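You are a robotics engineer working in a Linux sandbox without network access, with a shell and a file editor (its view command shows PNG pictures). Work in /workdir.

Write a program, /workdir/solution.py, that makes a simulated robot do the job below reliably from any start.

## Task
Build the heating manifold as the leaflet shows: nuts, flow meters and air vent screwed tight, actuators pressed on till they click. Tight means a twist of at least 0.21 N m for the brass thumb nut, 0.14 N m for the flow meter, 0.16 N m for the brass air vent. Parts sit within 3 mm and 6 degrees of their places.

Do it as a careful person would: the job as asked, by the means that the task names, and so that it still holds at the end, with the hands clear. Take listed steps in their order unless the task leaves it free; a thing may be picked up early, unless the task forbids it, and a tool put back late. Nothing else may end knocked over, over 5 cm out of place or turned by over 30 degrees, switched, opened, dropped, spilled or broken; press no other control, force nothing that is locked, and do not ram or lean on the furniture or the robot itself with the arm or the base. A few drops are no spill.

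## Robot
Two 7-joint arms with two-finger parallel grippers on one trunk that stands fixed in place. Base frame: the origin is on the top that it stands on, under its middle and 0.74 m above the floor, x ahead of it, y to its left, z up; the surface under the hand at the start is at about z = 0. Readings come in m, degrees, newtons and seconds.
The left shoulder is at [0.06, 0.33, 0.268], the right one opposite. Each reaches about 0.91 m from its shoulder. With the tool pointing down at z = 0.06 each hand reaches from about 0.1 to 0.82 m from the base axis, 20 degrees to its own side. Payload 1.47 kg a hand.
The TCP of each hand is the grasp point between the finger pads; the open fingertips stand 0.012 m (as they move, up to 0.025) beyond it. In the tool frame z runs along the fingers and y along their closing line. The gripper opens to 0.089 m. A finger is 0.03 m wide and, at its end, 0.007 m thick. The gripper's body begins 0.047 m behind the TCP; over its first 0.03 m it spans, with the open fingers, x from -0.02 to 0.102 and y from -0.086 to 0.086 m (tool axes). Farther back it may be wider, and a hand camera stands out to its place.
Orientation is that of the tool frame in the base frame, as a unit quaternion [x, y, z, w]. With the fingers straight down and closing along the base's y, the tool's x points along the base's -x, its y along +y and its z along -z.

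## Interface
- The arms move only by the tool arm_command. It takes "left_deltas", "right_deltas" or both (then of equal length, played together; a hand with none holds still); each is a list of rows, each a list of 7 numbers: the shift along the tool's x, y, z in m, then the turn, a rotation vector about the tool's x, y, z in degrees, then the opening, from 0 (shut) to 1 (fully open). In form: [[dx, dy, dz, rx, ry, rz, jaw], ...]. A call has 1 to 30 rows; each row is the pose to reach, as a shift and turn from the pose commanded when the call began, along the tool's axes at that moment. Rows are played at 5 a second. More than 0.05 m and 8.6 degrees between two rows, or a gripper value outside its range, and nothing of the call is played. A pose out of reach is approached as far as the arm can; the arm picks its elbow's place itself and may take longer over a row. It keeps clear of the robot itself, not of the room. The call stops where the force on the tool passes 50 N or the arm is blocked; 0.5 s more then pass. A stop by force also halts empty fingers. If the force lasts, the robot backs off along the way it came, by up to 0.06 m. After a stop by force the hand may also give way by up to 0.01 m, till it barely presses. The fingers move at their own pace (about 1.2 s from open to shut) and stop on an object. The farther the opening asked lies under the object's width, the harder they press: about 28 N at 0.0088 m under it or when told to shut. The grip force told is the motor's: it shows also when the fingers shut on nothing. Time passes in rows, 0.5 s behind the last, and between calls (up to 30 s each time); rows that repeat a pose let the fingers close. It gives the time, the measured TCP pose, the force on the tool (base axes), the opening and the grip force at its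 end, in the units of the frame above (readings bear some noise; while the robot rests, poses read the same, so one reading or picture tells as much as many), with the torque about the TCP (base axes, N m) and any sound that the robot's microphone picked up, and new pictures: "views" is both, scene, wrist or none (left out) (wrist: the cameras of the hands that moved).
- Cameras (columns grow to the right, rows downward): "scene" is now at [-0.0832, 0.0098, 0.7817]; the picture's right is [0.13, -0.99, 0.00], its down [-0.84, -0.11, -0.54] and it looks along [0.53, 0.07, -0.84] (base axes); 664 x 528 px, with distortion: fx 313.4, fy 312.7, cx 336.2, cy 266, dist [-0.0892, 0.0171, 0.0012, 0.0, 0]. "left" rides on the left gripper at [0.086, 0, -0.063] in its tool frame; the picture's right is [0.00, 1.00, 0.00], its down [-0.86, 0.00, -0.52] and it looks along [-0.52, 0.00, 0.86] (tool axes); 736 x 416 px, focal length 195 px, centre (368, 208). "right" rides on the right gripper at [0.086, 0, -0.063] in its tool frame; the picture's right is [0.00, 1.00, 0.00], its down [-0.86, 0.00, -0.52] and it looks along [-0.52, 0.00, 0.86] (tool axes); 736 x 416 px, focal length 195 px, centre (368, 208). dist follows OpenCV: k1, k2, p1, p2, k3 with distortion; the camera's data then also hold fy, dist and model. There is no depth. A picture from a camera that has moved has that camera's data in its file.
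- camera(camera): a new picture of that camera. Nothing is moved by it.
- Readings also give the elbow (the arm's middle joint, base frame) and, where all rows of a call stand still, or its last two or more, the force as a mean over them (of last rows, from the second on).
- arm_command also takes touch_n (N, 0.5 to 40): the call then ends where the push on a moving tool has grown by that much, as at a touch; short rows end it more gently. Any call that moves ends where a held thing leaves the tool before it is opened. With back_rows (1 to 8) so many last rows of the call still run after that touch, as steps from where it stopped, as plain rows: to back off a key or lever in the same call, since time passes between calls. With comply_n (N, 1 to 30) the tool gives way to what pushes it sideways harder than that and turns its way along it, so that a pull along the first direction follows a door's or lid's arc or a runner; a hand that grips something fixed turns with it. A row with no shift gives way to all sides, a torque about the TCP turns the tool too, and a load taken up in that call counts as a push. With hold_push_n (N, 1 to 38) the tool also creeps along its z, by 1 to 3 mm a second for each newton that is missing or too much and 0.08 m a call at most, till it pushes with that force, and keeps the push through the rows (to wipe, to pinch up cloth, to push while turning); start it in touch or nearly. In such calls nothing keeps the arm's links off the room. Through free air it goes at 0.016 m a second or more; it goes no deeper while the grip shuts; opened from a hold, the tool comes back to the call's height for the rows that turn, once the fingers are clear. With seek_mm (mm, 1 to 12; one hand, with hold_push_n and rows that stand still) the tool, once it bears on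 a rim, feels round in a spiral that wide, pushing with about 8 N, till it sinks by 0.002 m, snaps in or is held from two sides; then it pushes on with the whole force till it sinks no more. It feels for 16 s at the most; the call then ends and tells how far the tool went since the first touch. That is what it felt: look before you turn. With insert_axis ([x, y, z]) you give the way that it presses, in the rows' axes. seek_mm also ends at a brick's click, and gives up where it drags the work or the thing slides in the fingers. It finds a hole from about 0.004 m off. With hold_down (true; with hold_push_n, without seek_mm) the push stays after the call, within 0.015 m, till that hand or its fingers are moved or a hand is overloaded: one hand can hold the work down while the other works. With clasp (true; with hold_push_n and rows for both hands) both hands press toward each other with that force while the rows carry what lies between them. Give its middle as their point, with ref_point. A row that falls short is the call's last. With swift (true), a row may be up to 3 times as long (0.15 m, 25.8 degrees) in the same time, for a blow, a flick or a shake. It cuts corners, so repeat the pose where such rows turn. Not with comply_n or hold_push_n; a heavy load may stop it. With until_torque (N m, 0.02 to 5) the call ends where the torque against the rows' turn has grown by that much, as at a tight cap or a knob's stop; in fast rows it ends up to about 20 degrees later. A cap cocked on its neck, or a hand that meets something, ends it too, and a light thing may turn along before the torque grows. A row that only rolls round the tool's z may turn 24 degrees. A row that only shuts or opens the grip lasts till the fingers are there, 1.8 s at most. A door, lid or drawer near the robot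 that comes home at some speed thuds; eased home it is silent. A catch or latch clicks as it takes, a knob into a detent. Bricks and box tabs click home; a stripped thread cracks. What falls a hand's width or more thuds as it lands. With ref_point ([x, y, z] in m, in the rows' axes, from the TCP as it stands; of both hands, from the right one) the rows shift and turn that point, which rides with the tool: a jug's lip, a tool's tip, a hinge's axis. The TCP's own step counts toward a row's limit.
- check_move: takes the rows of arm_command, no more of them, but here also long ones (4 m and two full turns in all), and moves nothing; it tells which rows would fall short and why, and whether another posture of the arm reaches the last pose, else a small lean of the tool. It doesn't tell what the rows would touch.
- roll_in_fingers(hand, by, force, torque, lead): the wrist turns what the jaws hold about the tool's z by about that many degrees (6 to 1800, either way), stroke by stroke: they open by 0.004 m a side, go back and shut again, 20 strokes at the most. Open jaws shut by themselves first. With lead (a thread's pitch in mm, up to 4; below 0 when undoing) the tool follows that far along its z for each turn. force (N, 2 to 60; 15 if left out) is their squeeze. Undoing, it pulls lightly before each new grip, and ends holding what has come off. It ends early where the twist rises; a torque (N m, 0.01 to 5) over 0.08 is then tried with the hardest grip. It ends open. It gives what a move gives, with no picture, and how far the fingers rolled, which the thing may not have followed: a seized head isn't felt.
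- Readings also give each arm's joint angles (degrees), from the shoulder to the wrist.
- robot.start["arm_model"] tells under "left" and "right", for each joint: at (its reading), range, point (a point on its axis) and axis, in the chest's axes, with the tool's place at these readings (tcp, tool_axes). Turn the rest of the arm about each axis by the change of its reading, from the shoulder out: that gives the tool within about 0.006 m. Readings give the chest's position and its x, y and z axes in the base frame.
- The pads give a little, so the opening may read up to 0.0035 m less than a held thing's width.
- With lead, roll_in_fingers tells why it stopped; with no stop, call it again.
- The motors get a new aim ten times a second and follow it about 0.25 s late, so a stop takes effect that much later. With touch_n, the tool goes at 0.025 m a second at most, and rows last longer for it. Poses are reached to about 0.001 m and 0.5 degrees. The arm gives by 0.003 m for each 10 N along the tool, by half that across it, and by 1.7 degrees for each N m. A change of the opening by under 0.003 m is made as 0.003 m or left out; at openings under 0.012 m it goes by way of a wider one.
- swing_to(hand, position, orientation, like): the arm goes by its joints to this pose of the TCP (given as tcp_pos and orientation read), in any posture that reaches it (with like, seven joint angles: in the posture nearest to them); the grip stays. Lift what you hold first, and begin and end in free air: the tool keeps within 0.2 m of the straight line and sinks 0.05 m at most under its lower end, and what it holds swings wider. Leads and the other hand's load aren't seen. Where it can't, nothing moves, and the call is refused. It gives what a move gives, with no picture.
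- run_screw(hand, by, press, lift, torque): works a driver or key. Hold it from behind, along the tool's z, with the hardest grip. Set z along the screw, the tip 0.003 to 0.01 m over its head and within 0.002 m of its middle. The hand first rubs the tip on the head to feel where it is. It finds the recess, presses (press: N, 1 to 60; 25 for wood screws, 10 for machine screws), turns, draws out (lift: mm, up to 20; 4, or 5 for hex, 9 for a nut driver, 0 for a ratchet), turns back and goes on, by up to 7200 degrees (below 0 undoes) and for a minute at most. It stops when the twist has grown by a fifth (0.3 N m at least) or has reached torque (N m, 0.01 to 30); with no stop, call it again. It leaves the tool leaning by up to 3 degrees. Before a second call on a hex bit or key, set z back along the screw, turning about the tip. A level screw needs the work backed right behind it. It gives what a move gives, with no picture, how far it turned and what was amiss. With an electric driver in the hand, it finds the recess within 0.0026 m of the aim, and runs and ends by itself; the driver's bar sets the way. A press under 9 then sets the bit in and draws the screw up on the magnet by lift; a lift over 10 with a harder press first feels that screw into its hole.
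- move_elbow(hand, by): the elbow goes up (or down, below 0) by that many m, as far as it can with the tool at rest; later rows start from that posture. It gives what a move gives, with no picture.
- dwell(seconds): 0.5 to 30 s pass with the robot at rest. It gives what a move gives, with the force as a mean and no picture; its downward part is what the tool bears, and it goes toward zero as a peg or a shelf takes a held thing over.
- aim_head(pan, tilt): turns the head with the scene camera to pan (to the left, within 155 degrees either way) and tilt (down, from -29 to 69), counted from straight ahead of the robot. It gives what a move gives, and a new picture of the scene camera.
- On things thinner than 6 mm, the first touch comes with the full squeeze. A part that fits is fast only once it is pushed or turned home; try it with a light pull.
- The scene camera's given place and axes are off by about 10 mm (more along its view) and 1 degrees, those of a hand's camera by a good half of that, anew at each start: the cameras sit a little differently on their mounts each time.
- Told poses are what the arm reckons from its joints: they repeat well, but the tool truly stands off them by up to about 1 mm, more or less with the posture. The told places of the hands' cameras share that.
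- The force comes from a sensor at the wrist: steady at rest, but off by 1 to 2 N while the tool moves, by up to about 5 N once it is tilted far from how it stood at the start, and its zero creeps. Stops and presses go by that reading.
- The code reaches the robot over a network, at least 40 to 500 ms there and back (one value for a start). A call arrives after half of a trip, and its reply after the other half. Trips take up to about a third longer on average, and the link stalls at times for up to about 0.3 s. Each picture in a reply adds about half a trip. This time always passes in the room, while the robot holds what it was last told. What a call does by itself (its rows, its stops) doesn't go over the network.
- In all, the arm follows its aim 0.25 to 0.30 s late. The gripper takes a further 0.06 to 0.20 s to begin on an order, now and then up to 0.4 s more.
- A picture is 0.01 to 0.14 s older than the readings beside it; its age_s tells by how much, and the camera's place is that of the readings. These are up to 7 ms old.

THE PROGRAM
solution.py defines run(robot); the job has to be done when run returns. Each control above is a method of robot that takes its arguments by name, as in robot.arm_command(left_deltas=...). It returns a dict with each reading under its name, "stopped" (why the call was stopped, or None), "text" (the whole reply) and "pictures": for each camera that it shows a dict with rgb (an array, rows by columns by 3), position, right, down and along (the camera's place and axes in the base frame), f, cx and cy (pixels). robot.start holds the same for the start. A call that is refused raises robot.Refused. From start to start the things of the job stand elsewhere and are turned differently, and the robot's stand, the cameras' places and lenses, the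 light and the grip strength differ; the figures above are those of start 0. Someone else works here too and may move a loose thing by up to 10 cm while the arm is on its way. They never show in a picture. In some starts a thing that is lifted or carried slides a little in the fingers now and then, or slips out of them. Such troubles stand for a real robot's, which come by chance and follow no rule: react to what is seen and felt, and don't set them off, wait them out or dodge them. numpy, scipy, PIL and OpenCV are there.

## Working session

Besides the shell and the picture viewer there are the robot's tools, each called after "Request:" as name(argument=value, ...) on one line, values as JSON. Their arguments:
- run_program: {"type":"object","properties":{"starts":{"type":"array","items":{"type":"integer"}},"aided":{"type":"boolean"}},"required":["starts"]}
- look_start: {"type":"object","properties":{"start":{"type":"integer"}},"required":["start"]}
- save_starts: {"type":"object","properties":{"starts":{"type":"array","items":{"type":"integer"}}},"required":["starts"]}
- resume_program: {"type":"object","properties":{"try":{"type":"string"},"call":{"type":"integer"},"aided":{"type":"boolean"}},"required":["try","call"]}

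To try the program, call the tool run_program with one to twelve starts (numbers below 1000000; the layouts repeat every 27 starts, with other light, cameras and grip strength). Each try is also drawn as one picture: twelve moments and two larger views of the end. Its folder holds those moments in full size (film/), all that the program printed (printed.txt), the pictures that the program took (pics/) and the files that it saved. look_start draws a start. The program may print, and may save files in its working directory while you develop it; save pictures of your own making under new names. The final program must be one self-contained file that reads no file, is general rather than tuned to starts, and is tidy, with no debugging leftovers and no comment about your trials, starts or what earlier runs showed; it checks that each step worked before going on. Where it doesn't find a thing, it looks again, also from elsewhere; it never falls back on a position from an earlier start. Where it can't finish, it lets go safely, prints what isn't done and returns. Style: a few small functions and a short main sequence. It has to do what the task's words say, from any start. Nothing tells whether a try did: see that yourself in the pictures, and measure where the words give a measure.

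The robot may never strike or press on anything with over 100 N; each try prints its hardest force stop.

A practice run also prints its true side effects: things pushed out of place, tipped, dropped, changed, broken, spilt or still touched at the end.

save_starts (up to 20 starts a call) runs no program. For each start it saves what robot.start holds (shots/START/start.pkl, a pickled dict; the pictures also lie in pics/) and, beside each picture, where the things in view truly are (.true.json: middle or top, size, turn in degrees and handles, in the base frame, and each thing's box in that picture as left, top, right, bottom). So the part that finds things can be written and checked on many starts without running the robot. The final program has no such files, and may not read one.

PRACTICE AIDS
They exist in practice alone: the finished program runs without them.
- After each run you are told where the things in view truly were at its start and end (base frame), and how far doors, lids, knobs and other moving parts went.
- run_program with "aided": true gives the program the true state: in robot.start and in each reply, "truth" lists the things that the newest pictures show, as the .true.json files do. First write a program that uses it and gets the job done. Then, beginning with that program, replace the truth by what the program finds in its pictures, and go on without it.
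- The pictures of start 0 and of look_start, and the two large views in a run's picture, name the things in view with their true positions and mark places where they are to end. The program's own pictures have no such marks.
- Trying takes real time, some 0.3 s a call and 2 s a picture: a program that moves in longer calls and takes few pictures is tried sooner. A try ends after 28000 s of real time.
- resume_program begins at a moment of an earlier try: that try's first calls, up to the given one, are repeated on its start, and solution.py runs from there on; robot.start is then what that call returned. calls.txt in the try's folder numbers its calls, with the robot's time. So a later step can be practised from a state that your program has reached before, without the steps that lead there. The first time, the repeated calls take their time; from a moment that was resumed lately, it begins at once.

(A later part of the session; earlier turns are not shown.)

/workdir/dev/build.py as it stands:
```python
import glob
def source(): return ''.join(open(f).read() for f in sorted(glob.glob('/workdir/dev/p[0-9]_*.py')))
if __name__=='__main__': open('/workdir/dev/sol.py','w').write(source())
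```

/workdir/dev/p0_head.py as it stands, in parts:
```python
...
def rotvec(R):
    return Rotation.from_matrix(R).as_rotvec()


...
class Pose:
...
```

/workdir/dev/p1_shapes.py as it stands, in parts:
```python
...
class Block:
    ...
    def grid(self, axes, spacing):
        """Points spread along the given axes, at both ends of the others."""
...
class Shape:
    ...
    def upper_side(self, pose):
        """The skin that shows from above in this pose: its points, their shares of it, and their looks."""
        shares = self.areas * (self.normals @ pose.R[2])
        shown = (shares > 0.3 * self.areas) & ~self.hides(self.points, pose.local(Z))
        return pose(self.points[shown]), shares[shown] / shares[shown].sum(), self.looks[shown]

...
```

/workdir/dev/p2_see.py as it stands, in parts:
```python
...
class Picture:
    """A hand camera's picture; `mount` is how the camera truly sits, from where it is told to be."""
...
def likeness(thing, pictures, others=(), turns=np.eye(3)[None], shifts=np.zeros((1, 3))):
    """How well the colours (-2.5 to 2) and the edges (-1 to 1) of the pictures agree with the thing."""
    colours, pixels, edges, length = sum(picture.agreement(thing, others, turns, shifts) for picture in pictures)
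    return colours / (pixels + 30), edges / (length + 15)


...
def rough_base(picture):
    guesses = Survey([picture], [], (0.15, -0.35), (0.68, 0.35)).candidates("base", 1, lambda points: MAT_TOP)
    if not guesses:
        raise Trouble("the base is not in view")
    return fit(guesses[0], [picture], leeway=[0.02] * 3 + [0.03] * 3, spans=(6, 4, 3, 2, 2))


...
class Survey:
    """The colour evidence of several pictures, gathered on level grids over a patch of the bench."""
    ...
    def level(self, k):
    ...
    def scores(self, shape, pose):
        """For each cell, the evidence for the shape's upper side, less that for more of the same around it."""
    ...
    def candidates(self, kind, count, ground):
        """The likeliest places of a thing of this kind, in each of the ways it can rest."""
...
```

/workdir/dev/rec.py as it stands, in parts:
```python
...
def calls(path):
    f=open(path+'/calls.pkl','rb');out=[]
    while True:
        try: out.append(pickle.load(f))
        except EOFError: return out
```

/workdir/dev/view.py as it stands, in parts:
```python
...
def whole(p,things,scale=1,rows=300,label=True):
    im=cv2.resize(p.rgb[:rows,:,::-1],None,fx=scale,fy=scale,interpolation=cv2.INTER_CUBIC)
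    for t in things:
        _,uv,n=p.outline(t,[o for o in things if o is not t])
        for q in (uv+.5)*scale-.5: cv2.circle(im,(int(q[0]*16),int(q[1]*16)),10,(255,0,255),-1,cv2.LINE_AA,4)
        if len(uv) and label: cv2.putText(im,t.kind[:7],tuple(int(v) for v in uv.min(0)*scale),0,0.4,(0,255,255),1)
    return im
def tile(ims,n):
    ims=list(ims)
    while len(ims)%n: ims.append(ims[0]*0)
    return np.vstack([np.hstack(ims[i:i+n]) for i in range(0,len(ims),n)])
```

```bash
cd /workdir/dev; cat p3_arm.py p4_plan.py
```

```text
# ---------------------------------------------------------------- arms

MARGINS = np.array([8, 8, 8, 4, 8, 8, 8])


class Kinematics:
    def __init__(self, start, side):
        model, chest = start["arm_model"][side], np.array(start["chest position"])
        self.zero, self.limits = np.array(model["at"]), np.array(model["range"])
        self.points, self.axes = np.array(model["point"]) + chest, unit(np.array(model["axis"]))
        self.tool = Pose(model["tcp"] + chest, Rotation.from_matrix(np.array(model["tool_axes"]).T).as_matrix())

    def forward(self, joints):
        """The tool's pose, and a point and the axis of each joint."""
        R, t, points, axes = np.eye(3), np.zeros(3), [], []
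        for point, axis, by in zip(self.points, self.axes, np.radians(joints - self.zero)):
            points.append(R @ point + t)
            axes.append(R @ axis)
            M = cv2.Rodrigues(axis * by)[0]
            t, R = t + R @ (point - M @ point), R @ M
        return Pose(t, R) @ self.tool, np.array(points), np.array(axes)

    def solve(self, pose, joints):
        """Joint angles near the given ones, elbow up, that reach the pose; None if there are none."""
        for k in range(40):
            tool, points, axes = self.forward(joints)
            error = np.r_[pose.p - tool.p, 0.2 * rotvec(pose.R @ tool.R.T)]
            if k > 8 and np.linalg.norm(error) < 2e-4:
                return joints
            J = np.vstack([np.cross(axes, tool.p - points).T, 0.2 * axes.T])
            inverse = J.T @ np.linalg.inv(J @ J.T + 1e-4 * np.eye(6))
            upright = -0.5 * np.radians(joints[2]) * np.eye(7)[2] * (k < 8)
            step = inverse @ (error - J @ upright) + upright
            step *= min(1.0, 0.5 / (np.abs(step).max() + 1e-9))
            joints = np.clip(joints + np.degrees(step), self.limits[:, 0] + MARGINS, self.limits[:, 1] - MARGINS)
        return None

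    def wrist(self, pose):
        """About where the wrist's middle stands from the shoulder: behind the tool and a little to the robot's side."""
        behind = pose.p - 0.246 * pose.axis - self.points[0]
        across = np.array([-behind[1], behind[0], 0])
        return behind - 0.076 * unit(np.cross(pose.axis, across))

    def within_reach(self, pose):
        wrist = self.wrist(pose)
        return 0.16 < np.linalg.norm(wrist) < 0.63 and wrist[:2] @ (pose.p - self.points[0])[:2] > 0

    def postures(self, pose):
        """The plain, elbow-up postures that reach the pose."""
        wrist = pose.p - 0.25 * pose.axis - self.points[0]
        swivel = np.degrees(np.arctan2(wrist[1], wrist[0])) * np.sign(self.axes[0, 2])
        found = []
        for roll in (-110.0, 0.0, 110.0):
            joints = self.solve(pose, np.array([swivel, 0, 0, 110, 0, 75, roll]))
            if joints is not None and all(np.abs(joints - other).max() > 20 for other in found):
                found.append(joints)
        return [q for q in found if abs(q[2]) < 45 and abs(q[4]) < 125 and q[5] > 5]


class Arm:
    def __init__(self, robot, side):
        self.robot, self.side, self.sign = robot, side, 1 if side == "left" else -1
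        self.kinematics = Kinematics(robot.start, side)
        self.mount, self.opening, self.held = Pose(), FULL_OPEN, None
        self.home = Pose([0.16, 0.55 * self.sign, 0.3], pointing_down(180))
        self.call("dwell", seconds=0.5)
        self.aim = self.pose

    def call(self, control, **arguments):
        try:
            self.reply = getattr(self.robot, control)(**arguments)
        except self.robot.Refused as refusal:
            raise Trouble(f"{control} was refused: {refusal}")
        value = lambda name: np.array(self.reply[f"{self.side}_{name}"], float)
        self.pose = Pose(value("tcp_pos"), Rotation.from_quat(value("orientation")).as_matrix())
        self.joints, self.force, self.width = value("joint angles"), value("ft_force"), float(value("grip_width"))
        return self.reply["stopped"]

    def look(self):
        return Picture(self.robot.camera(camera=self.side)["pictures"][self.side], self.width, self.mount)

    def play(self, poses, **options):
        """Plays the poses as rows; returns why it stopped early, or None."""
        while poses:
            batch, poses = poses[:30], poses[30:]
            steps = [self.aim.step_to(pose) for pose in batch]
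            rows = [[*s[:3].tolist(), *np.degrees(s[3:]).tolist(), self.opening / FULL_OPEN] for s in steps]
            stopped = self.call("arm_command", **{f"{self.side}_deltas": rows}, **options)
            off = batch[-1].step_to(self.pose)
            if stopped or "hold_push_n" in options or np.linalg.norm(off[:3]) > 5 * MM:
                self.aim = self.pose
                return stopped or (None if "hold_push_n" in options else "it fell short")
            self.aim = batch[-1].nudged(0.3 * off)
        return None

    def line(self, goal, step=0.04, start=None):
        start = start or self.aim
        turn = rotvec(start.R.T @ goal.R)
        count = int(max(np.linalg.norm(goal.p - start.p) / step, np.degrees(np.linalg.norm(turn)) / 8)) + 1
        return [Pose(start.p + (goal.p - start.p) * k / count, start.R @ cv2.Rodrigues(turn * k / count)[0])
                for k in range(1, count + 1)]

    def follow(self, path):
        if why := self.play(path + path[-1:]):
            raise Trouble(f"the {self.side} arm was held up: {why}")

    def move(self, goal, step=0.03):
        self.follow(self.line(goal, step))

    def feel(self, goal, force):
        """Goes slowly towards the goal till something pushes back; returns how far short of it that was."""
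        self.play(self.line(goal, 0.004) + [goal], touch_n=force)
        if self.held and self.width < self.held_width - 4 * MM:
            raise Trouble(f"the {self.held.kind} slipped out")
        return np.linalg.norm(goal.p - self.pose.p)

    def grip(self, opening):
        self.opening = float(np.clip(opening, 0, FULL_OPEN))
        self.play([self.aim])

    def effort(self, pose):
        """A rough cost of working at this pose: far over on the other side, or with the wrist turned a long way."""
        return 100 * max(0.0, 0.05 - self.sign * pose.p[1]) + 4 * np.linalg.norm(rotvec(self.aim.R.T @ pose.R))

    def reaches(self, pose, back=0.0):
        """Whether the arm can come to the pose from so far behind it."""
        return any(self.kinematics.solve(pose.back(back), joints) is not None for joints in self.kinematics.postures(pose))

    def turn_path(self, first, last):
        """A straight way on which the wrist turns the way round that its joints allow; None if the arm has to swing."""
        found = self.kinematics.postures(last)
        if not found:
            raise Trouble(f"out of the {self.side} arm's reach")
        joints, begin = min(found, key=lambda q: np.abs(q - self.joints).max()), self.kinematics.solve(first, self.joints)
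        if begin is None or abs(self.joints[2] - joints[2]) > 45:
            return None, joints
        count, path = int(max(np.abs(joints - begin).max() / 30, 1)), [first]
        for k in range(1, count + 1):
            R = self.kinematics.forward(begin + (joints - begin) * k / count)[0].R if k < count else last.R
            path += self.line(Pose(first.p + (last.p - first.p) * k / count, R), start=path[-1])
        return path[1:], joints

    def travel(self, goal, height=0.0):
        """Rises to the height, crosses over well away from the robot's own columns, and comes down."""
        up, over = (pose.shifted(Z * max(0, height - pose.p[2])) for pose in (self.aim, goal))
        short = np.linalg.norm(up.p - over.p) < 0.15 and np.linalg.norm(rotvec(up.R.T @ over.R)) < 0.6
        first, last = (pose.shifted(X * max(0, 0.30 - pose.p[0]) * (not short)) for pose in (up, over))
        legs = lambda *stops: [pose for a, b in zip(stops, stops[1:]) if np.linalg.norm(a.p - b.p) > MM for pose in self.line(b, start=a)]
        path, joints = self.turn_path(first, last)
        if path is None:
            self.follow(legs(self.aim, up, first) + [first])
            why = self.call("swing_to", hand=self.side, position=last.p.tolist(), like=joints.tolist(),
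                            orientation=Rotation.from_matrix(last.R).as_quat().tolist())
            self.aim = self.pose if why else last
            self.follow(self.line(last) + legs(last, over, goal))
        else:
            self.follow(legs(self.aim, up, first) + path + legs(last, over, goal))


# ---------------------------------------------------------------- grasps

# Where round parts can be held: the height on their axis, their width there, how far the fingertips may pass
# that place, and the least and greatest slant of the tool (0 is from the part's top, 90 from its side).
HOLDS = {
    "nut": [(9.7, 28, (5, 3, 1), 0, 180)],
    "collar": [(6.5, 30.6, (4.5, 2.5, 0.5), 0, 180)],
    "meter": [(21, 19, (4,), 0, 25), (0, 25, (9, 7, 5), 60, 120), (7, 25, (9, 7, 5), 25, 180)],
    "vent": [(39, 30, (8,), 0, 25), (12, 30, (12, 9, 6), 60, 120), (28, 30, (12, 9, 6), 25, 180)],
    "actuator": [(38, 42, (9,), 0, 25), (10, 42, (14, 10, 6), 60, 120), (22, 42, (14, 10, 6), 25, 180), (38, 42, (14, 8), 60, 120)],
    "red thermometer": [(26, 36, (6, 4, 2), 0, 180), (6, 7, (7,), 150, 180)],
}
HOLDS["blue thermometer"] = HOLDS["red thermometer"]
STEEPEST = {"meter": 25, "vent": 25, "actuator": 25, "nut": 40, "collar": 40, "red thermometer": 56, "blue thermometer": 56}
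DOWN = pointing_down(0)


class Grasp:
    """The tool's pose in a part's frame. `fits` says that the part can be mounted from it, `cost` how awkward it is."""

    def __init__(self, point, R, width, bite, fits, cost):
        self.pose = Pose(np.array(point) * MM - R[:, 2] * (fingertip(width * MM) - bite * MM), R)
        self.width, self.fits, self.cost = width * MM, fits, cost


def grasps(kind, up, fitting=False):
    """The ways to hold a part, or only those that it can be mounted from; `up` is given in the part's frame."""
    found = round_grasps(kind, up, fitting) if kind in ROUND else beam_grasps(kind)
    return [grasp for grasp in found if grasp.fits or not fitting]


def round_grasps(kind, up, fitting):
    lean, facing = round(angle(up, Z)), np.degrees(np.arctan2(up[1], up[0]))
    slants = {0, 12, 24} if fitting else {0, 180} | {lean + more for more in (-40, -25, -12, 0, 12, 25, 40)}
    for rank, (height, width, bites, least, most) in enumerate(HOLDS[kind]):
        for slant, roll, flip in itertools.product(slants, range(0, 360, 15), (0, 180)):
            if least <= slant <= most and not (flip and slant in (0, 180)):
                R, fits = spin(Z, facing + roll) @ spin(Y, slant) @ DOWN @ spin(Z, flip), slant <= STEEPEST[kind] and rank == 0
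                cost = 1.3 * slant if fits else 50 + 25 * rank + flip / 9 + 0.8 * max(0, 90 - slant)
                for shallow, bite in enumerate(bites if R[:, 2] @ up < -0.69 or fitting else ()):
                    yield Grasp([0, 0, height], R, width, bite, fits, cost + 8 * shallow)


def beam_grasps(kind):
    if kind == "strap":
        holds = [(x, 5, roll, 20, bite) for x in (0, -15, 15, -30, 30, -45, 45) for roll in (0, 180) for bite in (5.5, 3.5, 1.5)]
        holds += [(x, 5, roll, 10, 7) for x in (-30, 30) for roll in (-90, 90)]
    else:
        holds = [(x, 0, 0, 32, bite) for x in (0, -15, 15, -30, 30, -45, 45) for bite in (10, 2)]
        holds += [(x, -3.5, roll, 69, bite) for x in (0, -25, 25) for roll in (-90, 90) for bite in (10, 6)]
    for (x, z, roll, width, bite), slant, flip in itertools.product(holds, (0, -15, 15), (0, 180)):
        R = spin(X, roll) @ spin(Y, slant) @ DOWN @ spin(Z, flip)
        yield Grasp([x, 0, z], R, width, bite, roll == 0, 0.7 * abs(x) + abs(slant) - 2 * bite + 60 * bool(roll))


def hand_for(tool, width, spare):
    return Thing("hand", tool, hand_shape(round(width, 3), round(min(width + spare, FULL_OPEN), 3)))


def gap_between(mover, points):
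    """How near the points come to the moving thing, up to 20 mm."""
    points = points[np.linalg.norm(points - mover.middle, axis=1) < mover.shape.reach + 20 * MM]
    return mover.distance(points).min(initial=20 * MM)


class Bench:
    """What is known of the bench: the base, the fixed things around it, and the parts, loose or mounted."""

    def __init__(self, base):
        self.base, self.loose, self.mounted = base, [], []
        self.fixed = [Thing("base", base), Thing("fixtures", base), Thing("robot", Pose()),
                      Thing("leaflet", base @ Pose([0.127, 0, -0.006], spin(Y, 30)))]
        self.low, self.high = np.array([-0.02, base.p[1] - 0.555]), base.p[:2] + [0.27, 0.555]

    def ground(self, points):
        x, y, _ = np.moveaxis(self.base.local(points), -1, 0)
        on_plate, on_mat = (np.abs(x) < 0.085) & (np.abs(y) < 0.15), (x > -0.2) & (np.abs(y) < 0.43)
        return np.where(on_plate, PLATE_TOP, MAT_TOP * on_mat)

    def others(self, *but):
        return [thing for thing in self.fixed + self.mounted + self.loose if thing not in but]

    def obstacles(self, near, reach, *but):
        points = np.vstack([thing.corners for thing in self.others(*but)])
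        return points[np.linalg.norm((points - near)[:, :2], axis=1) < reach]

    def headroom(self, thing):
        corners = thing.corners
        return (corners[:, 2] - self.ground(corners)).min()

    def missing(self, arms=()):
        known = self.loose + self.mounted + [arm.held for arm in arms if arm.held]
        counts = {kind: count - sum(thing.kind == kind for thing in known) for kind, count in PARTS.items()}
        return {kind: count for kind, count in counts.items() if count > 0}


def cheapest(options, *surcharges):
    """Yields the (cost, ...) options, cheapest first. Each surcharge is worked out only when needed; None rules an option out."""
    queue = [(option[0], k, 0) for k, option in enumerate(options)]
    heapq.heapify(queue)
    while queue:
        cost, k, stage = heapq.heappop(queue)
        if stage == len(surcharges):
            yield (cost, *options[k][1:])
        elif (extra := surcharges[stage](*options[k][1:])) is not None:
            heapq.heappush(queue, (cost + extra, k, stage + 1))


def crowding(gap):
    """The cost of passing this near to something; None where it would be pushed hard."""
    return None if gap < -1.5 * MM else 2.2 * max(0.0, 6 - gap / MM) ** 2


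def plan_pick(bench, thing, arms):
    """The best (cost, arm, grasp, spare opening) to take a loose thing with, or None."""
    points, options = bench.obstacles(thing.middle, 0.25, thing), []
    for grasp in grasps(thing.kind, thing.pose.R[2]):
        tool = thing.pose @ grasp.pose
        tilt = angle(tool.axis, -Z)
        for arm in arms if tilt < 46 else ():
            if arm.sign * tool.p[1] > -0.4 and arm.kinematics.within_reach(tool):
                cost = grasp.cost + tilt + arm.effort(tool)
                options += [(cost, arm, grasp, 0.016), (cost + 12, arm, grasp, 0.009)]

    def awkwardness(arm, grasp, spare):
        hand = hand_for(thing.pose @ grasp.pose, grasp.width, spare)
        return crowding(gap_between(hand, points)) if bench.headroom(hand) > 1.4 * MM else None

    def detour(arm, grasp, _):
        if arm.reaches(thing.pose @ grasp.pose, 0.07):
            return 0 if grasp.fits or next(taking_grasps(thing.kind, grasp.pose, grasp.width), None) else 60

    return next(cheapest(options, awkwardness, detour), None)


def plan_placing(bench, arm, seat, turns, spare, *but):
    """The best pose for the held thing at the seat, among those turned by the given angles about its axis."""
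    points, options = bench.obstacles(seat.p, 0.25, *but), []
    for turn in turns:
        goal = seat @ Pose(R=spin(Z, turn))
        options.append((arm.effort(goal @ arm.held.pose.inv()), goal))

    def awkwardness(goal):
        hand = hand_for(goal @ arm.held.pose.inv(), arm.width, spare)
        cost = crowding(gap_between(hand, points))
        return cost if cost is not None and bench.headroom(hand) > MM and arm.reaches(hand.pose, 0.05) else None

    return next(cheapest(options, awkwardness), (None, None))[1]


def taking_grasps(kind, giving, width):
    """The grasps, best first, from which a part can be mounted and that leave room for the hand that gives it."""
    points = hand_for(giving, width, 0.012).corners
    options = [(grasp.cost + 20 * abs(grasp.pose.R[:, 1] @ giving.R[:, 1]), grasp) for grasp in grasps(kind, -giving.axis, True)]
    options = sorted(options, key=lambda option: option[0])[:120]
    room = lambda grasp: crowding(gap_between(hand_for(grasp.pose, grasp.width, 0.014), points) + 1.5 * MM)
    return (grasp for cost, grasp in cheapest(options, room) if cost < 90)


def plan_handover(bench, giver, taker):
    """The taker's grasp, and the part's pose in the air where both hands can meet; None if there is no way."""
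    part, giving = giver.held, hand_for(giver.held.pose.inv(), giver.width, 0.012)
    for grasp in itertools.islice(taking_grasps(part.kind, giving.pose, giver.width), 6):
        between = unit(grasp.pose.axis - giving.pose.axis)
        below = grasp.pose.axis + giving.pose.axis
        below = unit(below if np.linalg.norm(below) > 0.3 else np.cross(between, giving.pose.R[:, 1]))
        axes = np.array([np.cross(between, below), between, below])
        for roll, x in itertools.product((0, -15, 15, -30, 30, 180), (0.27, 0.33, 0.40)):
            R = spin(Y, roll) @ np.diag([-giver.sign, giver.sign, -1.0]) @ axes
            pose = Pose([x, 0, 0.12] - R @ (grasp.pose.p + giving.pose.p) / 2, R)
            movers = [part.at(pose), giving.at(pose @ giving.pose), hand_for(pose @ grasp.pose, grasp.width, 0.014)]
            pose = pose.shifted(Z * max(lift_needed(bench, mover) for mover in movers))
            if giver.reaches(pose @ giving.pose, 0.05) and taker.reaches(pose @ grasp.pose, 0.07):
                return grasp, pose
    return None


def lift_needed(bench, mover, *but):
    """How far the thing has to rise to stand well clear over everything beneath it."""
    corners = mover.corners
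    points = bench.obstacles(mover.middle, mover.shape.reach + 0.02, bench.fixed[2], *but)
    cells = lambda p: (np.floor(p[:, :2] / 0.015) @ [1000, 1]).astype(int) + 100000
    tops = np.full(200000, PLATE_TOP)
    for offset in (dx + dy for dx in (-1000, 0, 1000) for dy in (-1, 0, 1)):
        np.maximum.at(tops, cells(points) + offset, points[:, 2])
    return max(0.0, (tops[cells(corners)] + 0.02 - corners[:, 2]).max())
```

```bash
cd /workdir/dev; cat p5_work.py p6_job.py harness.py rec.py data.py view.py; cat ../runs/010_start0/notes.txt; ls ../runs/010_start0 ../runs/010_start0/pics
```

```text
# ---------------------------------------------------------------- looking and handling

def note(*words):
    pass


def eye_at(x, y, z, heading, lean):
    """The tool pose that puts the camera at this place."""
    R = pointing_down(heading, lean)
    return Pose(np.array([x, y, z]) - R @ CAMERA.p, R)


class Cell:
    """Both arms at the bench."""

    def __init__(self, robot):
        self.arms = [Arm(robot, "left"), Arm(robot, "right")]
        self.bench = None

    def other(self, arm):
        return self.arms[arm is self.arms[0]]

    def go(self, arm, goal):
        """Takes the hand to the goal, over everything on the way."""
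        sweep = [hand_for(Pose(R=pose.R), arm.width, 0).corners for pose in (arm.aim, goal)]
        sweep = np.vstack(sweep + [Pose(R=pose.R)(arm.held.corners) for pose in (arm.aim, goal) if arm.held])
        low = sweep[sweep[:, 2] < sweep[:, 2].min() + 0.08]
        points = self.bench.obstacles(goal.p, 2, self.bench.fixed[2])
        way = (goal.p - arm.aim.p)[:2]
        offsets = (points - arm.aim.p)[:, :2]
        aside = np.linalg.norm(offsets - np.clip(offsets @ way / (way @ way + 1e-9), 0, 1)[:, None] * way, axis=1)
        top = points[aside < np.linalg.norm(low[:, :2], axis=1).max() + 0.02, 2].max(initial=PLATE_TOP)
        near = np.linalg.norm(way) < 0.02 and np.linalg.norm(rotvec(arm.aim.R.T @ goal.R)) < 0.3
        arm.travel(goal, 0.0 if near else top + 0.025 - low[:, 2].min())

    def park(self, arm):
        if np.linalg.norm(arm.aim.p - arm.home.p) > 0.02:
            arm.travel(arm.home, arm.home.p[2])

    def use(self, arm):
        self.park(self.other(arm))
        return arm

    def calibrate(self):
        """Each hand camera looks at the base from four sides; returns these pictures."""
        taken, bases, centre = [], [], np.array([0.4, 0.02])
        for arm in self.arms:
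            pictures = []
            for x, y, heading, lean in ((-0.11, 0, 0, 0), (-0.02, 0.08, -90, 12), (0.05, 0, -180, 18), (-0.02, -0.08, -270, 18)):
                self.use(arm).travel(eye_at(centre[0] + x, centre[1] + arm.sign * y, 0.26, heading * arm.sign, lean))
                pictures.append(arm.look())
                centre = rough_base(pictures[0]).pose.p[:2]
            arm.mount, base, miss = calibrate(pictures)
            note(arm.side, "base", base.p, np.degrees(rotvec(base.R)[2]), "miss", miss)
            if miss > 0.8:
                raise Trouble("the base was not seen clearly")
            for picture in pictures:
                picture.camera = picture.told @ arm.mount
            taken += pictures
            bases.append(base)
        self.bench = Bench(bases[0].nudged(bases[0].step_to(bases[1]) / 2))
        return taken

    def survey(self, pictures=(), shift=0.0):
        """Looks over the whole bench for the loose parts."""
        pictures = list(pictures)
        for arm in self.arms[::-1]:
            for x, y, heading in ((0.17, 0.09, 0), (0.27, 0.27, 0), (0.17, 0.5, -45), (0.33, 0.44, -90), (0.5, 0.45, -90), (0.47, 0.25, -90)):
                try:
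                    self.use(arm).travel(eye_at(x + shift, arm.sign * y + shift, 0.27, heading * arm.sign, 12), 0.22)
                    pictures.append(arm.look())
                except Trouble as trouble:
                    note("survey", x, y, trouble)
        self.bench.loose = []
        self.search(pictures, self.bench.low, self.bench.high)

    def search(self, pictures, low, high):
        """Looks in the pictures for the parts whose places are not known."""
        bench = self.bench
        for bars, cell in ((True, 6 * MM), (False, 3 * MM)):
            while wanted := {kind: count for kind, count in bench.missing(self.arms).items() if ("bar" in kind) == bars}:
                survey = Survey(pictures, bench.others(), np.maximum(low, bench.low), np.minimum(high, bench.high), cell)
                found = find(wanted, survey, pictures, bench.others(), bench.ground)
                bench.loose += found
                if not found:
                    break

    def inspect(self, arm, thing, tool):
        """Takes two close pictures on the way to a grasp and brings the things there up to date."""
        bench, pictures = self.bench, []
        R = turn_onto(tool.axis, -Z) @ tool.R
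        views = [Pose(thing.middle + R @ [x, y, -0.1], R) for x, y in ((-0.1, 0), (-0.05, 0.08), (-0.05, -0.08), (0.05, 0), (0, 0))]
        views = [view.shifted(Z * lift_needed(bench, hand_for(view, FULL_OPEN, 0))) for view in views[:-1]] + views[-1:]
        robot = bench.fixed[2].corners
        first = next((view for view in views if gap_between(hand_for(view, FULL_OPEN, 0), robot) > 0.015 and arm.reaches(view)), views[-1])
        arm.opening = FULL_OPEN
        for view in (first, views[-1].shifted(Z * lift_needed(bench, hand_for(views[-1], FULL_OPEN, 0)))):
            self.go(arm, view)
            pictures.append(arm.look())
        for old in [near for near in bench.loose if np.linalg.norm(near.middle - thing.middle) < 0.09]:
            others = bench.others(old)
            if old is thing or all(picture.shows(old.corners, others).mean() > 0.7 for picture in pictures):
                new = polished(old, pictures, others, bench.ground)
                bench.loose.remove(old)
                if merit(new, pictures, others) > 0:
                    bench.loose.append(new)
        self.search(pictures, thing.middle[:2] - 0.15 - thing.shape.reach, thing.middle[:2] + 0.15 + thing.shape.reach)
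        found = [near for near in bench.loose if near.kind == thing.kind and np.linalg.norm(near.middle - thing.middle) < 0.025]
        return found[0] if found else None

    def pick(self, kinds):
        """Takes the loose part of these kinds that is the easiest to take; returns the arm that holds it."""
        for _ in range(4):
            plans = [(plan, thing) for thing in self.bench.loose if thing.kind in kinds and (plan := plan_pick(self.bench, thing, self.arms))]
            if not plans:
                break
            (_, arm, grasp, _), thing = min(plans, key=lambda item: item[0][0])
            thing = self.inspect(self.use(arm), thing, thing.pose @ grasp.pose)
            if thing and (plan := plan_pick(self.bench, thing, [arm])):
                self.take(thing, *plan[1:])
                return arm
        raise Trouble(f"no {kinds[0]} found that can be taken")

    def take(self, thing, arm, grasp, spare):
        tool = thing.pose @ grasp.pose
        note("take", thing.kind, arm.side, thing.middle, "lean", angle(thing.pose.axis, Z), "tool", angle(tool.axis, -Z), "cost", grasp.cost)
        arm.opening = min(grasp.width + spare, FULL_OPEN)
        self.go(arm, tool.back(0.055))
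        if arm.feel(tool, 8) > 3 * MM:
            raise Trouble(f"the fingers met something above the {thing.kind}")
        self.close_on(arm, thing, grasp)
        self.bench.loose.remove(thing)
        arm.move(arm.aim.shifted(Z * 0.01), 0.005)
        arm.move(arm.aim.shifted(Z * 0.02).back(0.04), 0.02)
        self.check_hold(arm)

    def close_on(self, arm, thing, grasp):
        arm.grip(grasp.width - 0.011)
        if abs(arm.width - grasp.width + MM) > 3.5 * MM:
            raise Trouble(f"the fingers closed to {arm.width:.4f} m on the {thing.kind}")
        arm.held, arm.held_width, arm.fits = thing.at(grasp.pose.inv()), arm.width, grasp.fits

    def check_hold(self, arm):
        """Looks at how the part sits in the fingers; returns the picture."""
        picture = arm.look()
        thing = arm.held.at(picture.tool @ arm.held.pose)
        swing = min(0.12, 0.004 / thing.shape.reach)
        thing = settle(thing, [picture], (), (0.0015, 0.0002, 0.0015, 0.005, swing, 0.005), picture.tool.R)
        thing = fit(thing, [picture], (), (0.001, 0.0002, 0.001, 0.005, swing / 2, 0.005), (3, 2, 2), picture.tool.R)
        seen = picture.tool.inv() @ thing.pose
        note("hold", arm.held.kind, "moved", (arm.held.at(seen).middle - arm.held.middle) / MM, "turned", angle(seen.axis, arm.held.pose.axis), likeness(thing, [picture]))
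        arm.held = arm.held.at(seen)
        return picture

    def hand_over(self, giver):
        """Passes the part to the other hand, so that it is held in a way from which it can be mounted."""
        taker = self.other(giver)
        plan = plan_handover(self.bench, giver, taker)
        if not plan:
            raise Trouble(f"the {giver.held.kind} cannot be passed on")
        grasp, pose = plan
        self.go(giver, pose @ giver.held.pose.inv())
        taker.opening = min(grasp.width + 0.014, FULL_OPEN)
        taker.travel((pose @ grasp.pose).back(0.07), taker.aim.p[2])
        self.check_hold(giver)
        thing = giver.held.at(giver.pose @ giver.held.pose)
        taker.move((thing.pose @ grasp.pose).back(0.03))
        picture = taker.look()
        giving = [hand_for(giver.pose, giver.width, 0)]
        seen = fit(settle(thing, [picture], giving, (0.0015, 0.0015, 0.001, 0.02, 0.02, 0.02), taker.pose.R), [picture], giving,
                   (0.001, 0.001, 0.0005, 0.02, 0.02, 0.02), (3, 2, 2), taker.pose.R)
        note("handover sees", (seen.middle - thing.middle) @ taker.pose.R / MM, angle(seen.pose.axis, thing.pose.axis), likeness(seen, [picture], giving))
        if taker.feel(thing.pose @ grasp.pose, 6) > 3 * MM:
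            raise Trouble("the hands met when passing a part on")
        self.close_on(taker, thing, grasp)
        note("forces", taker.force, taker.reply[giver.side + "_ft_force"])
        giver.held = None
        giver.grip(giver.width + 0.016)
        giver.move(giver.aim.back(0.07))
        self.park(giver)
        self.check_hold(taker)
        return taker

    def fetch(self, *kinds):
        arm = self.pick(kinds)
        return arm if arm.fits else self.hand_over(arm)

    def release(self, arm, spare=0.012):
        thing = arm.held.at(arm.pose @ arm.held.pose)
        arm.held = None
        arm.grip(arm.width + spare)
        return thing


# ---------------------------------------------------------------- the job

def mounted(cell, kind):
    return next(thing for thing in cell.bench.mounted if thing.kind == kind)


def lower_onto(cell, arm, seat, turns, above, force, *support):
    """Lowers the held part onto its seat till it bears; returns how high above the seat that is."""
    goal = plan_placing(cell.bench, arm, seat, turns, 0.010)
    if goal is None:
        raise Trouble(f"there is no room to set the {arm.held.kind} down")
    tool = lambda height: goal.shifted(Z * height) @ arm.held.pose.inv()
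    cell.go(arm, tool(above))
    picture = cell.check_hold(arm)
    for thing in support:
        seen = fit(thing, [picture], [arm.held.at(picture.tool @ arm.held.pose)] + cell.bench.others(thing), (0.002, 0.002, 0.0003, 0.002, 0.002, 0.01), (3, 2, 2))
        note("support", (seen.pose(thing.pose.local(seat.p)) - seat.p) / MM)
    arm.move(tool(above))
    arm.feel(tool(-0.008), force)
    height = (arm.pose @ arm.held.pose).p[2] - seat.p[2]
    note("bears at", height / MM, arm.force)
    return height


def let_go(cell, arm, rise=0.07):
    thing = cell.release(arm)
    arm.move(arm.aim.back(rise), 0.02)
    return thing


def refit(cell, arm, thing, leeway):
    pictures = [arm.look()]
    seen = fit(thing, pictures, cell.bench.others(thing), leeway)
    note("refit", thing.kind, seen.middle / MM, (seen.middle - thing.middle) / MM, likeness(seen, pictures, cell.bench.others(thing)))
    return seen


def lay_bar(cell):
    kinds = [kind for kind in ("red bar", "blue bar") if all(thing.kind != kind for thing in cell.bench.mounted)]
    arm = cell.fetch(*kinds)
    seat = cell.bench.base @ Pose([0.045 if arm.held.kind == "red bar" else -0.045, 0, 0.046], spin(Z, -90))
    lower_onto(cell, arm, seat, [0], 0.035, 10, cell.bench.fixed[0])
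    bar = let_go(cell, arm, 0.09).at(seat)
    cell.bench.mounted.append(refit(cell, arm, bar, (0.0005, 0.003, 0.0003, 0.003, 0.01, 0.003)))


def lay_strap(cell, y):
    arm = cell.fetch("strap")
    seat = cell.bench.base @ Pose([0, y * MM, 0.0625])
    lower_onto(cell, arm, seat, [0, 180], 0.04, 6, cell.bench.fixed[0])
    cell.bench.mounted.append(let_go(cell, arm).at(seat))


def screw_on(cell, kind, seat, above, torque, support):
    arm = cell.fetch(kind)
    lower_onto(cell, arm, seat, range(0, 360, 15), above, 5, support)
    for _ in range(8):
        arm.call("roll_in_fingers", hand=arm.side, by=720, force=20, torque=torque, lead=1.0)
        arm.aim, arm.opening = arm.pose, arm.width
        note("roll", (arm.pose @ arm.held.pose).p[2] / MM - seat.p[2] / MM, arm.reply["text"].split("head pan")[1][15:], arm.reply["stopped"])
        arm.robot.camera(camera=arm.side)
        if "fingers rolled: 720" not in arm.reply["text"]:
            break
    cell.bench.mounted.append(let_go(cell, arm).at(seat))
    arm.look()


def press_on(cell, kind, seat, above, force, support):
    arm = cell.fetch(kind)
    lower_onto(cell, arm, seat, range(0, 360, 15), above, 5, support)
    arm.look()
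    for push in force:
        arm.play([arm.aim] * 8, hold_push_n=push)
        note("press", push, (arm.pose @ arm.held.pose).p[2] / MM - seat.p[2] / MM, arm.force, arm.reply["text"].split("head pan")[1][15:], arm.reply["stopped"])
    cell.bench.mounted.append(let_go(cell, arm).at(seat))
    arm.look()


def on_bar(cell, colour, x, z):
    return mounted(cell, colour + " bar").pose @ Pose([x * MM, 0, z * MM])


def run(robot):
    cell = Cell(robot)
    first = restore(cell)
    if first is None:
        cell.survey(cell.calibrate())
    note("found", [(t.kind, np.round(t.middle / MM).tolist()) for t in cell.bench.loose], cell.bench.missing())
    base = cell.bench.base
    steps = [lambda: lay_bar(cell)] * 2 + [lambda y=y: lay_strap(cell, y) for y in (STUD, -STUD)]
    steps += [lambda y=y: screw_on(cell, "nut", base @ Pose([0, y * MM, 0.0725]), 0.03, 0.3, cell.bench.fixed[0]) for y in (STUD, -STUD)]
    steps += [lambda x=x: screw_on(cell, "meter", on_bar(cell, "red", x, 19), 0.025, 0.2, mounted(cell, "red bar")) for x in PORTS]
    steps += [lambda x=x: press_on(cell, "collar", on_bar(cell, "red", x, 34), 0.06, [8, 15], mounted(cell, "red bar")) for x in PORTS]
    steps += [lambda: screw_on(cell, "vent", on_bar(cell, "red", VENT_PORT, 19), 0.025, 0.23, mounted(cell, "red bar"))]
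    steps += [lambda x=x: press_on(cell, "actuator", on_bar(cell, "blue", x, 19), 0.028, [10, 20, 30, 38], mounted(cell, "blue bar")) for x in PORTS]
    steps += [lambda c=c: press_on(cell, c + " thermometer", on_bar(cell, c, WELL, 16), 0.035, [8, 15, 25], mounted(cell, c + " bar")) for c in ("red", "blue")]
    for k, step in enumerate(steps):
        if k >= (first or 0):
            checkpoint(cell, k)
            step()
    for arm in cell.arms:
        cell.park(arm)
"""development wrapper: runs the built source with call logging and notes"""
import sys,time,traceback,pickle,numpy as np
sys.path.insert(0,'/workdir/dev')
from rec import Rec
import build
def launch(robot,entry='run',extra='',resume=None):
    src=build.source()+extra;open('src.py','w').write(src)
    g={'__name__':'sol'};exec(compile(src,'src.py','exec'),g)
    robot=Rec(robot);f=open('notes.txt','w')
    def fmt(w):
        if isinstance(w,(np.ndarray,tuple)):
            try: a=np.ravel(w).astype(float);return str(np.round(a,3 if np.abs(a).max()<1 else 2 if np.abs(a).max()<3 else 1).tolist())
            except Exception: pass
        return '%.3g'%w if isinstance(w,float) else str(w).replace('\n',' | ')
    def note(*words): f.write('[%d %.0fs] '%(robot.n,robot.time)+' '.join(map(fmt,words))+'\n');f.flush()
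    P=lambda q:(q.p,q.R);T=lambda ts:[(t.kind,*P(t.pose)) for t in ts]
    def checkpoint(cell,k):
        note('=== step',k)
        pickle.dump(dict(k=k,n=robot.n,model=robot.start['arm_model'],chest=robot.start['chest position'],base=P(cell.bench.base),loose=T(cell.bench.loose),mounted=T(cell.bench.mounted),
            arms=[dict(mount=P(a.mount),opening=a.opening) for a in cell.arms]),open('state_%s.pkl'%k,'wb'))
    st=pickle.load(open('/workdir/runs/%s/state_%s.pkl'%resume,'rb')) if resume else None
    if st: robot.start=dict(robot.start,arm_model=st['model']);robot.start['chest position']=st['chest'];robot.n=st['n']
    def restore(cell):
        if not st: return None
        Pose,Thing=g['Pose'],g['Thing'];cell.bench=g['Bench'](Pose(*st['base']))
        for key in('loose','mounted'): setattr(cell.bench,key,[Thing(k,Pose(p,R)) for k,p,R in st[key]])
        for a,d in zip(cell.arms,st['arms']): a.mount=Pose(*d['mount']);a.opening=d['opening']
        return st['k']
    g['checkpoint']=checkpoint;g['restore']=restore
    g['note']=note;g['ROBOT']=robot
    try: g[entry](robot)
    except Exception:
        note('EXC',traceback.format_exc());print(traceback.format_exc()[-400:])
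    print('calls',robot.n,'sim %.0f real %.0f cpu %.0f'%(robot.time,time.time()-robot.t0,time.process_time()))
import pickle,time,numpy as np
class Rec:
    """development proxy: logs every call"""
    def __init__(s,robot):
        s._r=robot;s.start=robot.start;s.Refused=robot.Refused;s.n=0;s.time=0;s.f=open('calls.pkl','wb');s._dump(('start',{},robot.start));s.t0=time.time()
    def _dump(s,x):
        pickle.dump(x,s.f);s.f.flush()
    def __getattr__(s,name):
        fn=getattr(s._r,name)
        def call(**kw):
            try: r=fn(**kw)
            except s.Refused as e:
                s._dump((name,kw,{'refused':str(e)}));raise
            s.n+=1;s.last=r;s.time=r.get('time',s.time);s._dump((name,kw,r));return r
        return call
def calls(path):
    f=open(path+'/calls.pkl','rb');out=[]
    while True:
        try: out.append(pickle.load(f))
        except EOFError: return out
import sys;sys.path.insert(0,'/workdir/dev')
from rec import calls
import pickle,numpy as np
def survey(run):
    """{side:[picture dicts]}, truth things (merged)"""
    out={'left':[],'right':[]};truth=[]
    for name,kw,r in calls('/workdir/runs/'+run):
        if name=='camera': out[kw['camera']].append(r['pictures'][kw['camera']])
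        if name in('camera','start'):
            for t in r.get('truth') or []:
                if not any(t['name']==u['name'] and np.linalg.norm(np.subtract(t['centre'],u['centre']))<0.004 for u in truth): truth.append(t)
    return out,truth
import cv2,numpy as np
def crop(p,things,centre,half,scale,others=(),draw=True):
    """zoomed crop of Picture p around world point with outlines of things"""
    c=p.project(np.asarray(centre));M=np.array([[scale,0,(half-c[0])*scale],[0,scale,(half-c[1])*scale]])
    im=cv2.warpAffine(p.rgb[:,:,::-1],M,(int(2*half*scale),)*2,flags=cv2.INTER_CUBIC)
    if draw:
        for t in things:
            _,uv,n=p.outline(t,[o for o in others if o is not t])
            for q in uv@M[:,:2].T+M[:,2]: cv2.circle(im,(int(q[0]*16),int(q[1]*16)),14,(255,0,255),-1,cv2.LINE_AA,4)
    return im
def whole(p,things,scale=1,rows=300,label=True):
    im=cv2.resize(p.rgb[:rows,:,::-1],None,fx=scale,fy=scale,interpolation=cv2.INTER_CUBIC)
    for t in things:
        _,uv,n=p.outline(t,[o for o in things if o is not t])
        for q in (uv+.5)*scale-.5: cv2.circle(im,(int(q[0]*16),int(q[1]*16)),10,(255,0,255),-1,cv2.LINE_AA,4)
        if len(uv) and label: cv2.putText(im,t.kind[:7],tuple(int(v) for v in uv.min(0)*scale),0,0.4,(0,255,255),1)
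    return im
def tile(ims,n):
    ims=list(ims)
    while len(ims)%n: ims.append(ims[0]*0)
    return np.vstack([np.hstack(ims[i:i+n]) for i in range(0,len(ims),n)])
[12 30s] left base [0.408, 0.05, 0.015] 0.403 miss 0.571
[24 62s] right base [0.413, 0.043, 0.015] -0.13 miss 7.33
[24 62s] EXC Traceback (most recent call last): |   File "/workdir/dev/harness.py", line 31, in launch |     try: g[entry](robot) |          ~~~~~~~~^^^^^^^ |   File "src.py", line 1336, in run |     cell.survey(cell.calibrate()) |                 ~~~~~~~~~~~~~~^^ |   File "src.py", line 1111, in calibrate |     raise Trouble("the base was not seen clearly") | sol.Trouble: the base was not seen clearly | 
../runs/010_start0:
calls.pkl
calls.txt
film
film.png
notes.txt
pics
printed.txt
solution.py
src.py

../runs/010_start0/pics:
000_left.json
000_left.png
000_right.json
000_right.png
000_scene.json
000_scene.png
006_left.json
006_left.png
010_left.json
010_left.png
013_left.json
013_left.png
015_left.json
015_left.png
020_right.json
020_right.png
024_right.json
024_right.png
029_right.json
029_right.png
032_right.json
032_right.png
```

```bash
cd /workdir/tmp; cat > cal3.py <<'EOF'
import sys;sys.path.insert(0,'/workdir/dev')
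import build,view,cv2,numpy as np
exec(build.source())
from rec import calls
cs=calls('/workdir/runs/010_start0')
pics=[Picture(r['pictures'][kw['camera']],0.0888,Pose()) for n,kw,r in cs if n=='camera']
ims=[]
for p in pics:
    b=rough_base(p)
    print(np.round(b.pose.p,4),np.round(np.degrees(rotvec(b.pose.R)),1),likeness(b,[p]))
    ims.append(view.whole(p,[b],1,416))
cv2.imwrite('a.png',view.tile(ims,2))
EOF
python3 cal3.py
```

```text
[0.4155 0.033  0.0071] [ 0.1 -0.1  0.6] (array([1.23927289]), array([0.43998302]))
[0.4558 0.0417 0.0147] [ 0.4 -0.8  0.4] (array([0.44873396]), array([0.07519943]))
[0.4028 0.0539 0.005 ] [-2.5 -0.1  0.4] (array([1.59902327]), array([0.57635322]))
[0.4084 0.056  0.0049] [-0.7  0.3  0.5] (array([1.62891339]), array([0.67455919]))
[0.4211 0.0349 0.013 ] [3.5 1.9 0.4] (array([0.98375064]), array([0.1563103]))
[0.4108 0.0513 0.0057] [-0.7 -0.6 -0.1] (array([1.6361224]), array([0.66578184]))
[0.3833 0.0689 0.0159] [-0.7 -0.4 -0.2] (array([0.76912229]), array([0.04730786]))
[0.4645 0.0494 0.0046] [ 0.2 -0.2 -0.8] (array([0.43466297]), array([0.14398081]))
```

View /workdir/tmp/a.png

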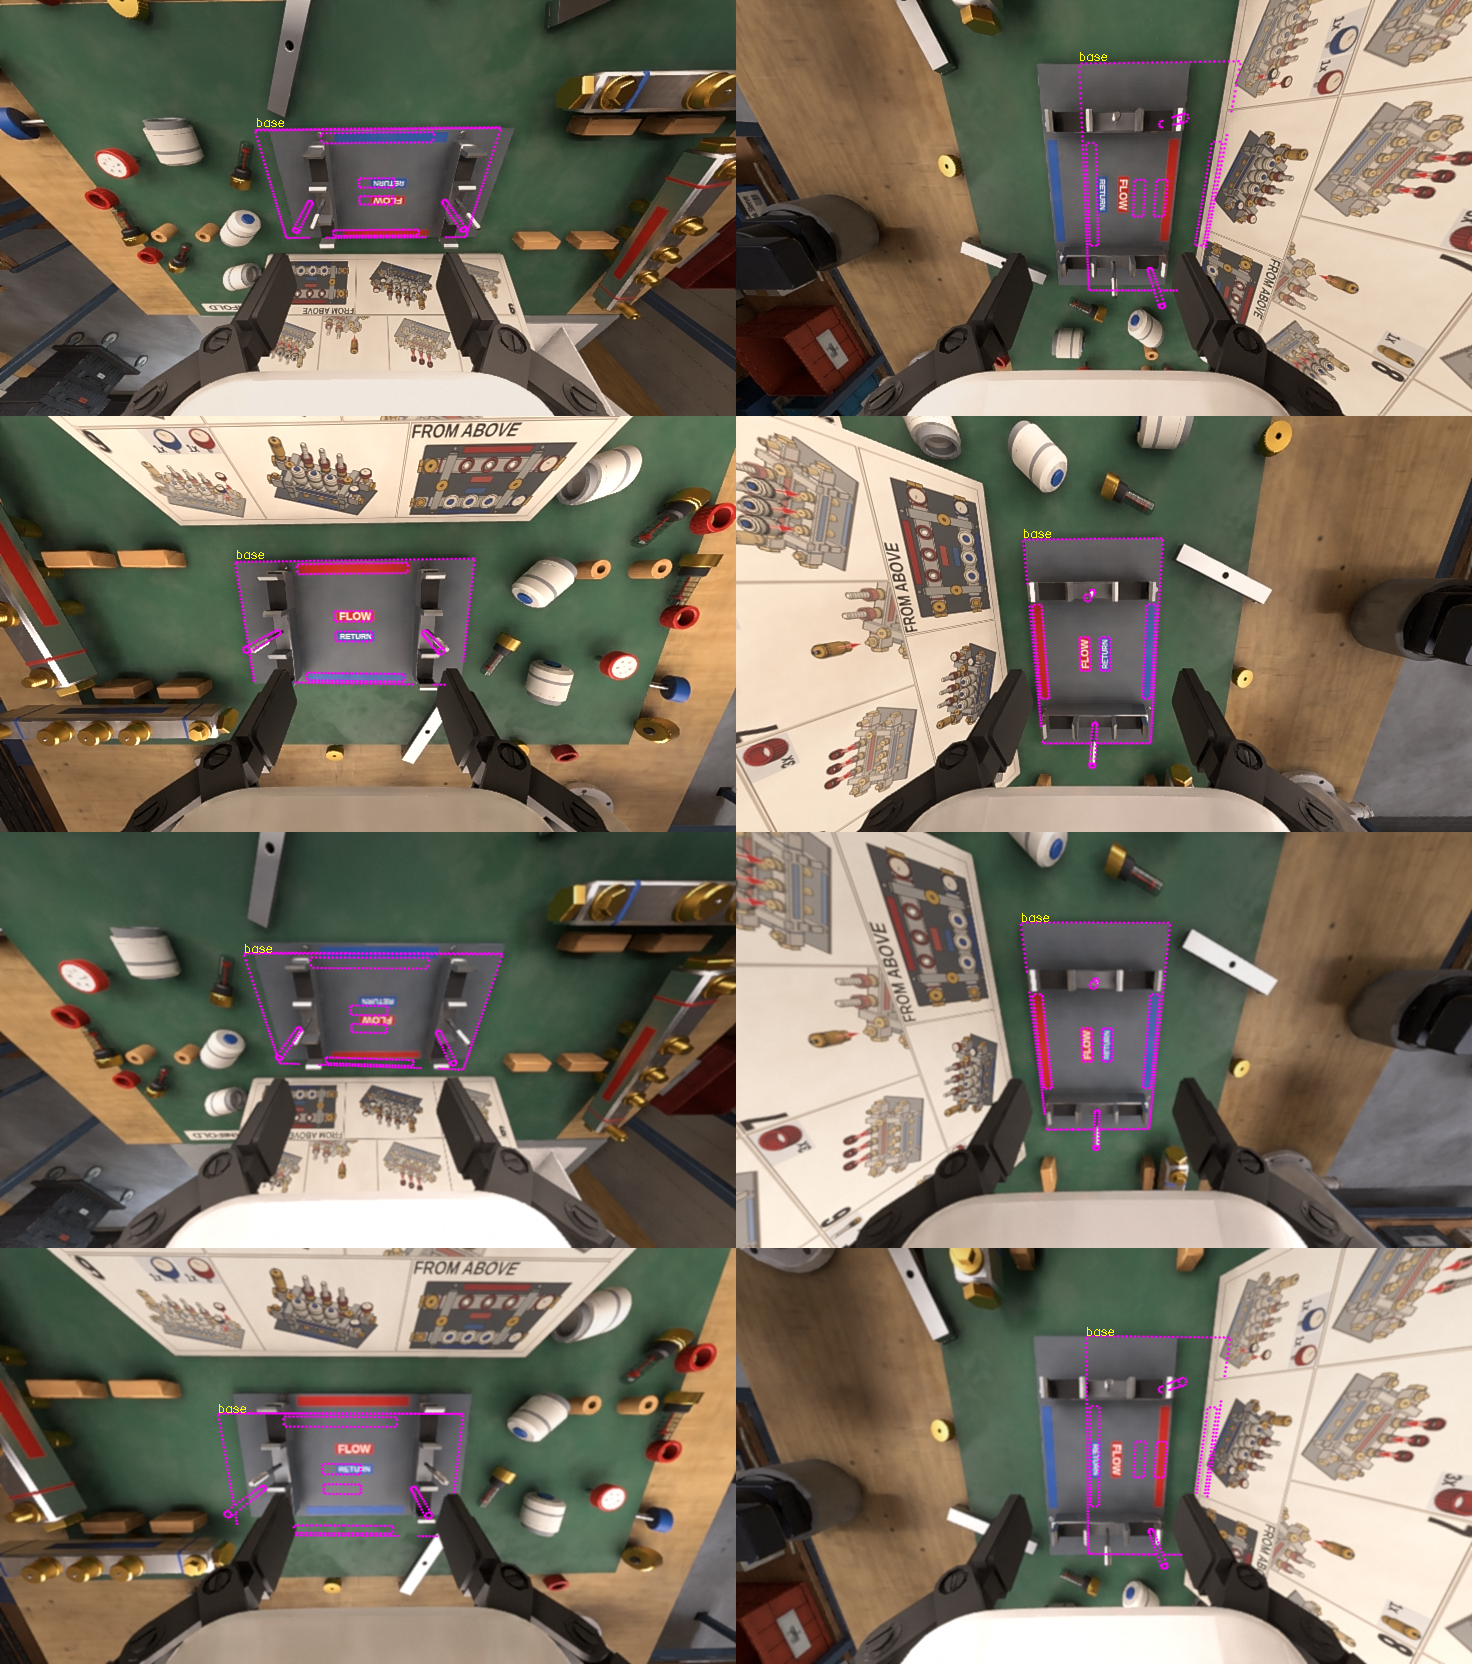

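```bash
cd /workdir/tmp; cat > cal4.py <<'EOF'
import sys;sys.path.insert(0,'/workdir/dev')
import build,view,cv2,numpy as np
exec(build.source())
from rec import calls
cs=calls('/workdir/runs/010_start0')
pics=[Picture(r['pictures'][kw['camera']],0.0888,Pose()) for n,kw,r in cs if n=='camera']
ims=[]
for p in [pics[1],pics[4]]:
    s=Survey([p], [], (0.15, -0.35), (0.68, 0.35))
    sc=s.scores(SHAPES['base'],Pose([0,0,0.015]))
    i,j=np.unravel_index(sc.argmax(),sc.shape);print(s.grid[i,j],sc.max(),s.candidates("base", 1, lambda points: MAT_TOP)[0].pose.p)
    L=list(LOOKS)
    for m in (sc,s.level(2)[L.index('plate')],s.level(2)[L.index('red')],s.level(2)[L.index('blue')]):
        ims.append(cv2.resize(np.clip(128+50*m,0,255).astype(np.uint8),None,fx=1.5,fy=1.5))
cv2.imwrite('a.png',view.tile(ims,4))
pts,sh,lk=SHAPES['base'].upper_side(Pose())
print({l:sh[lk==l].sum() for l in set(lk)})
EOF
python3 cal4.py
```

```text
[0.456 0.043 0.   ] 1.7536925 [0.456 0.043 0.015]
[0.42  0.034 0.   ] 2.2216015 [0.42  0.034 0.015]
{np.str_('plate'): np.float64(0.8136759384557619), np.str_('red'): np.float64(0.042967799557049866), np.str_('blue'): np.float64(0.042967799557049866), np.str_('steel'): np.float64(0.10038846243013902)}
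```

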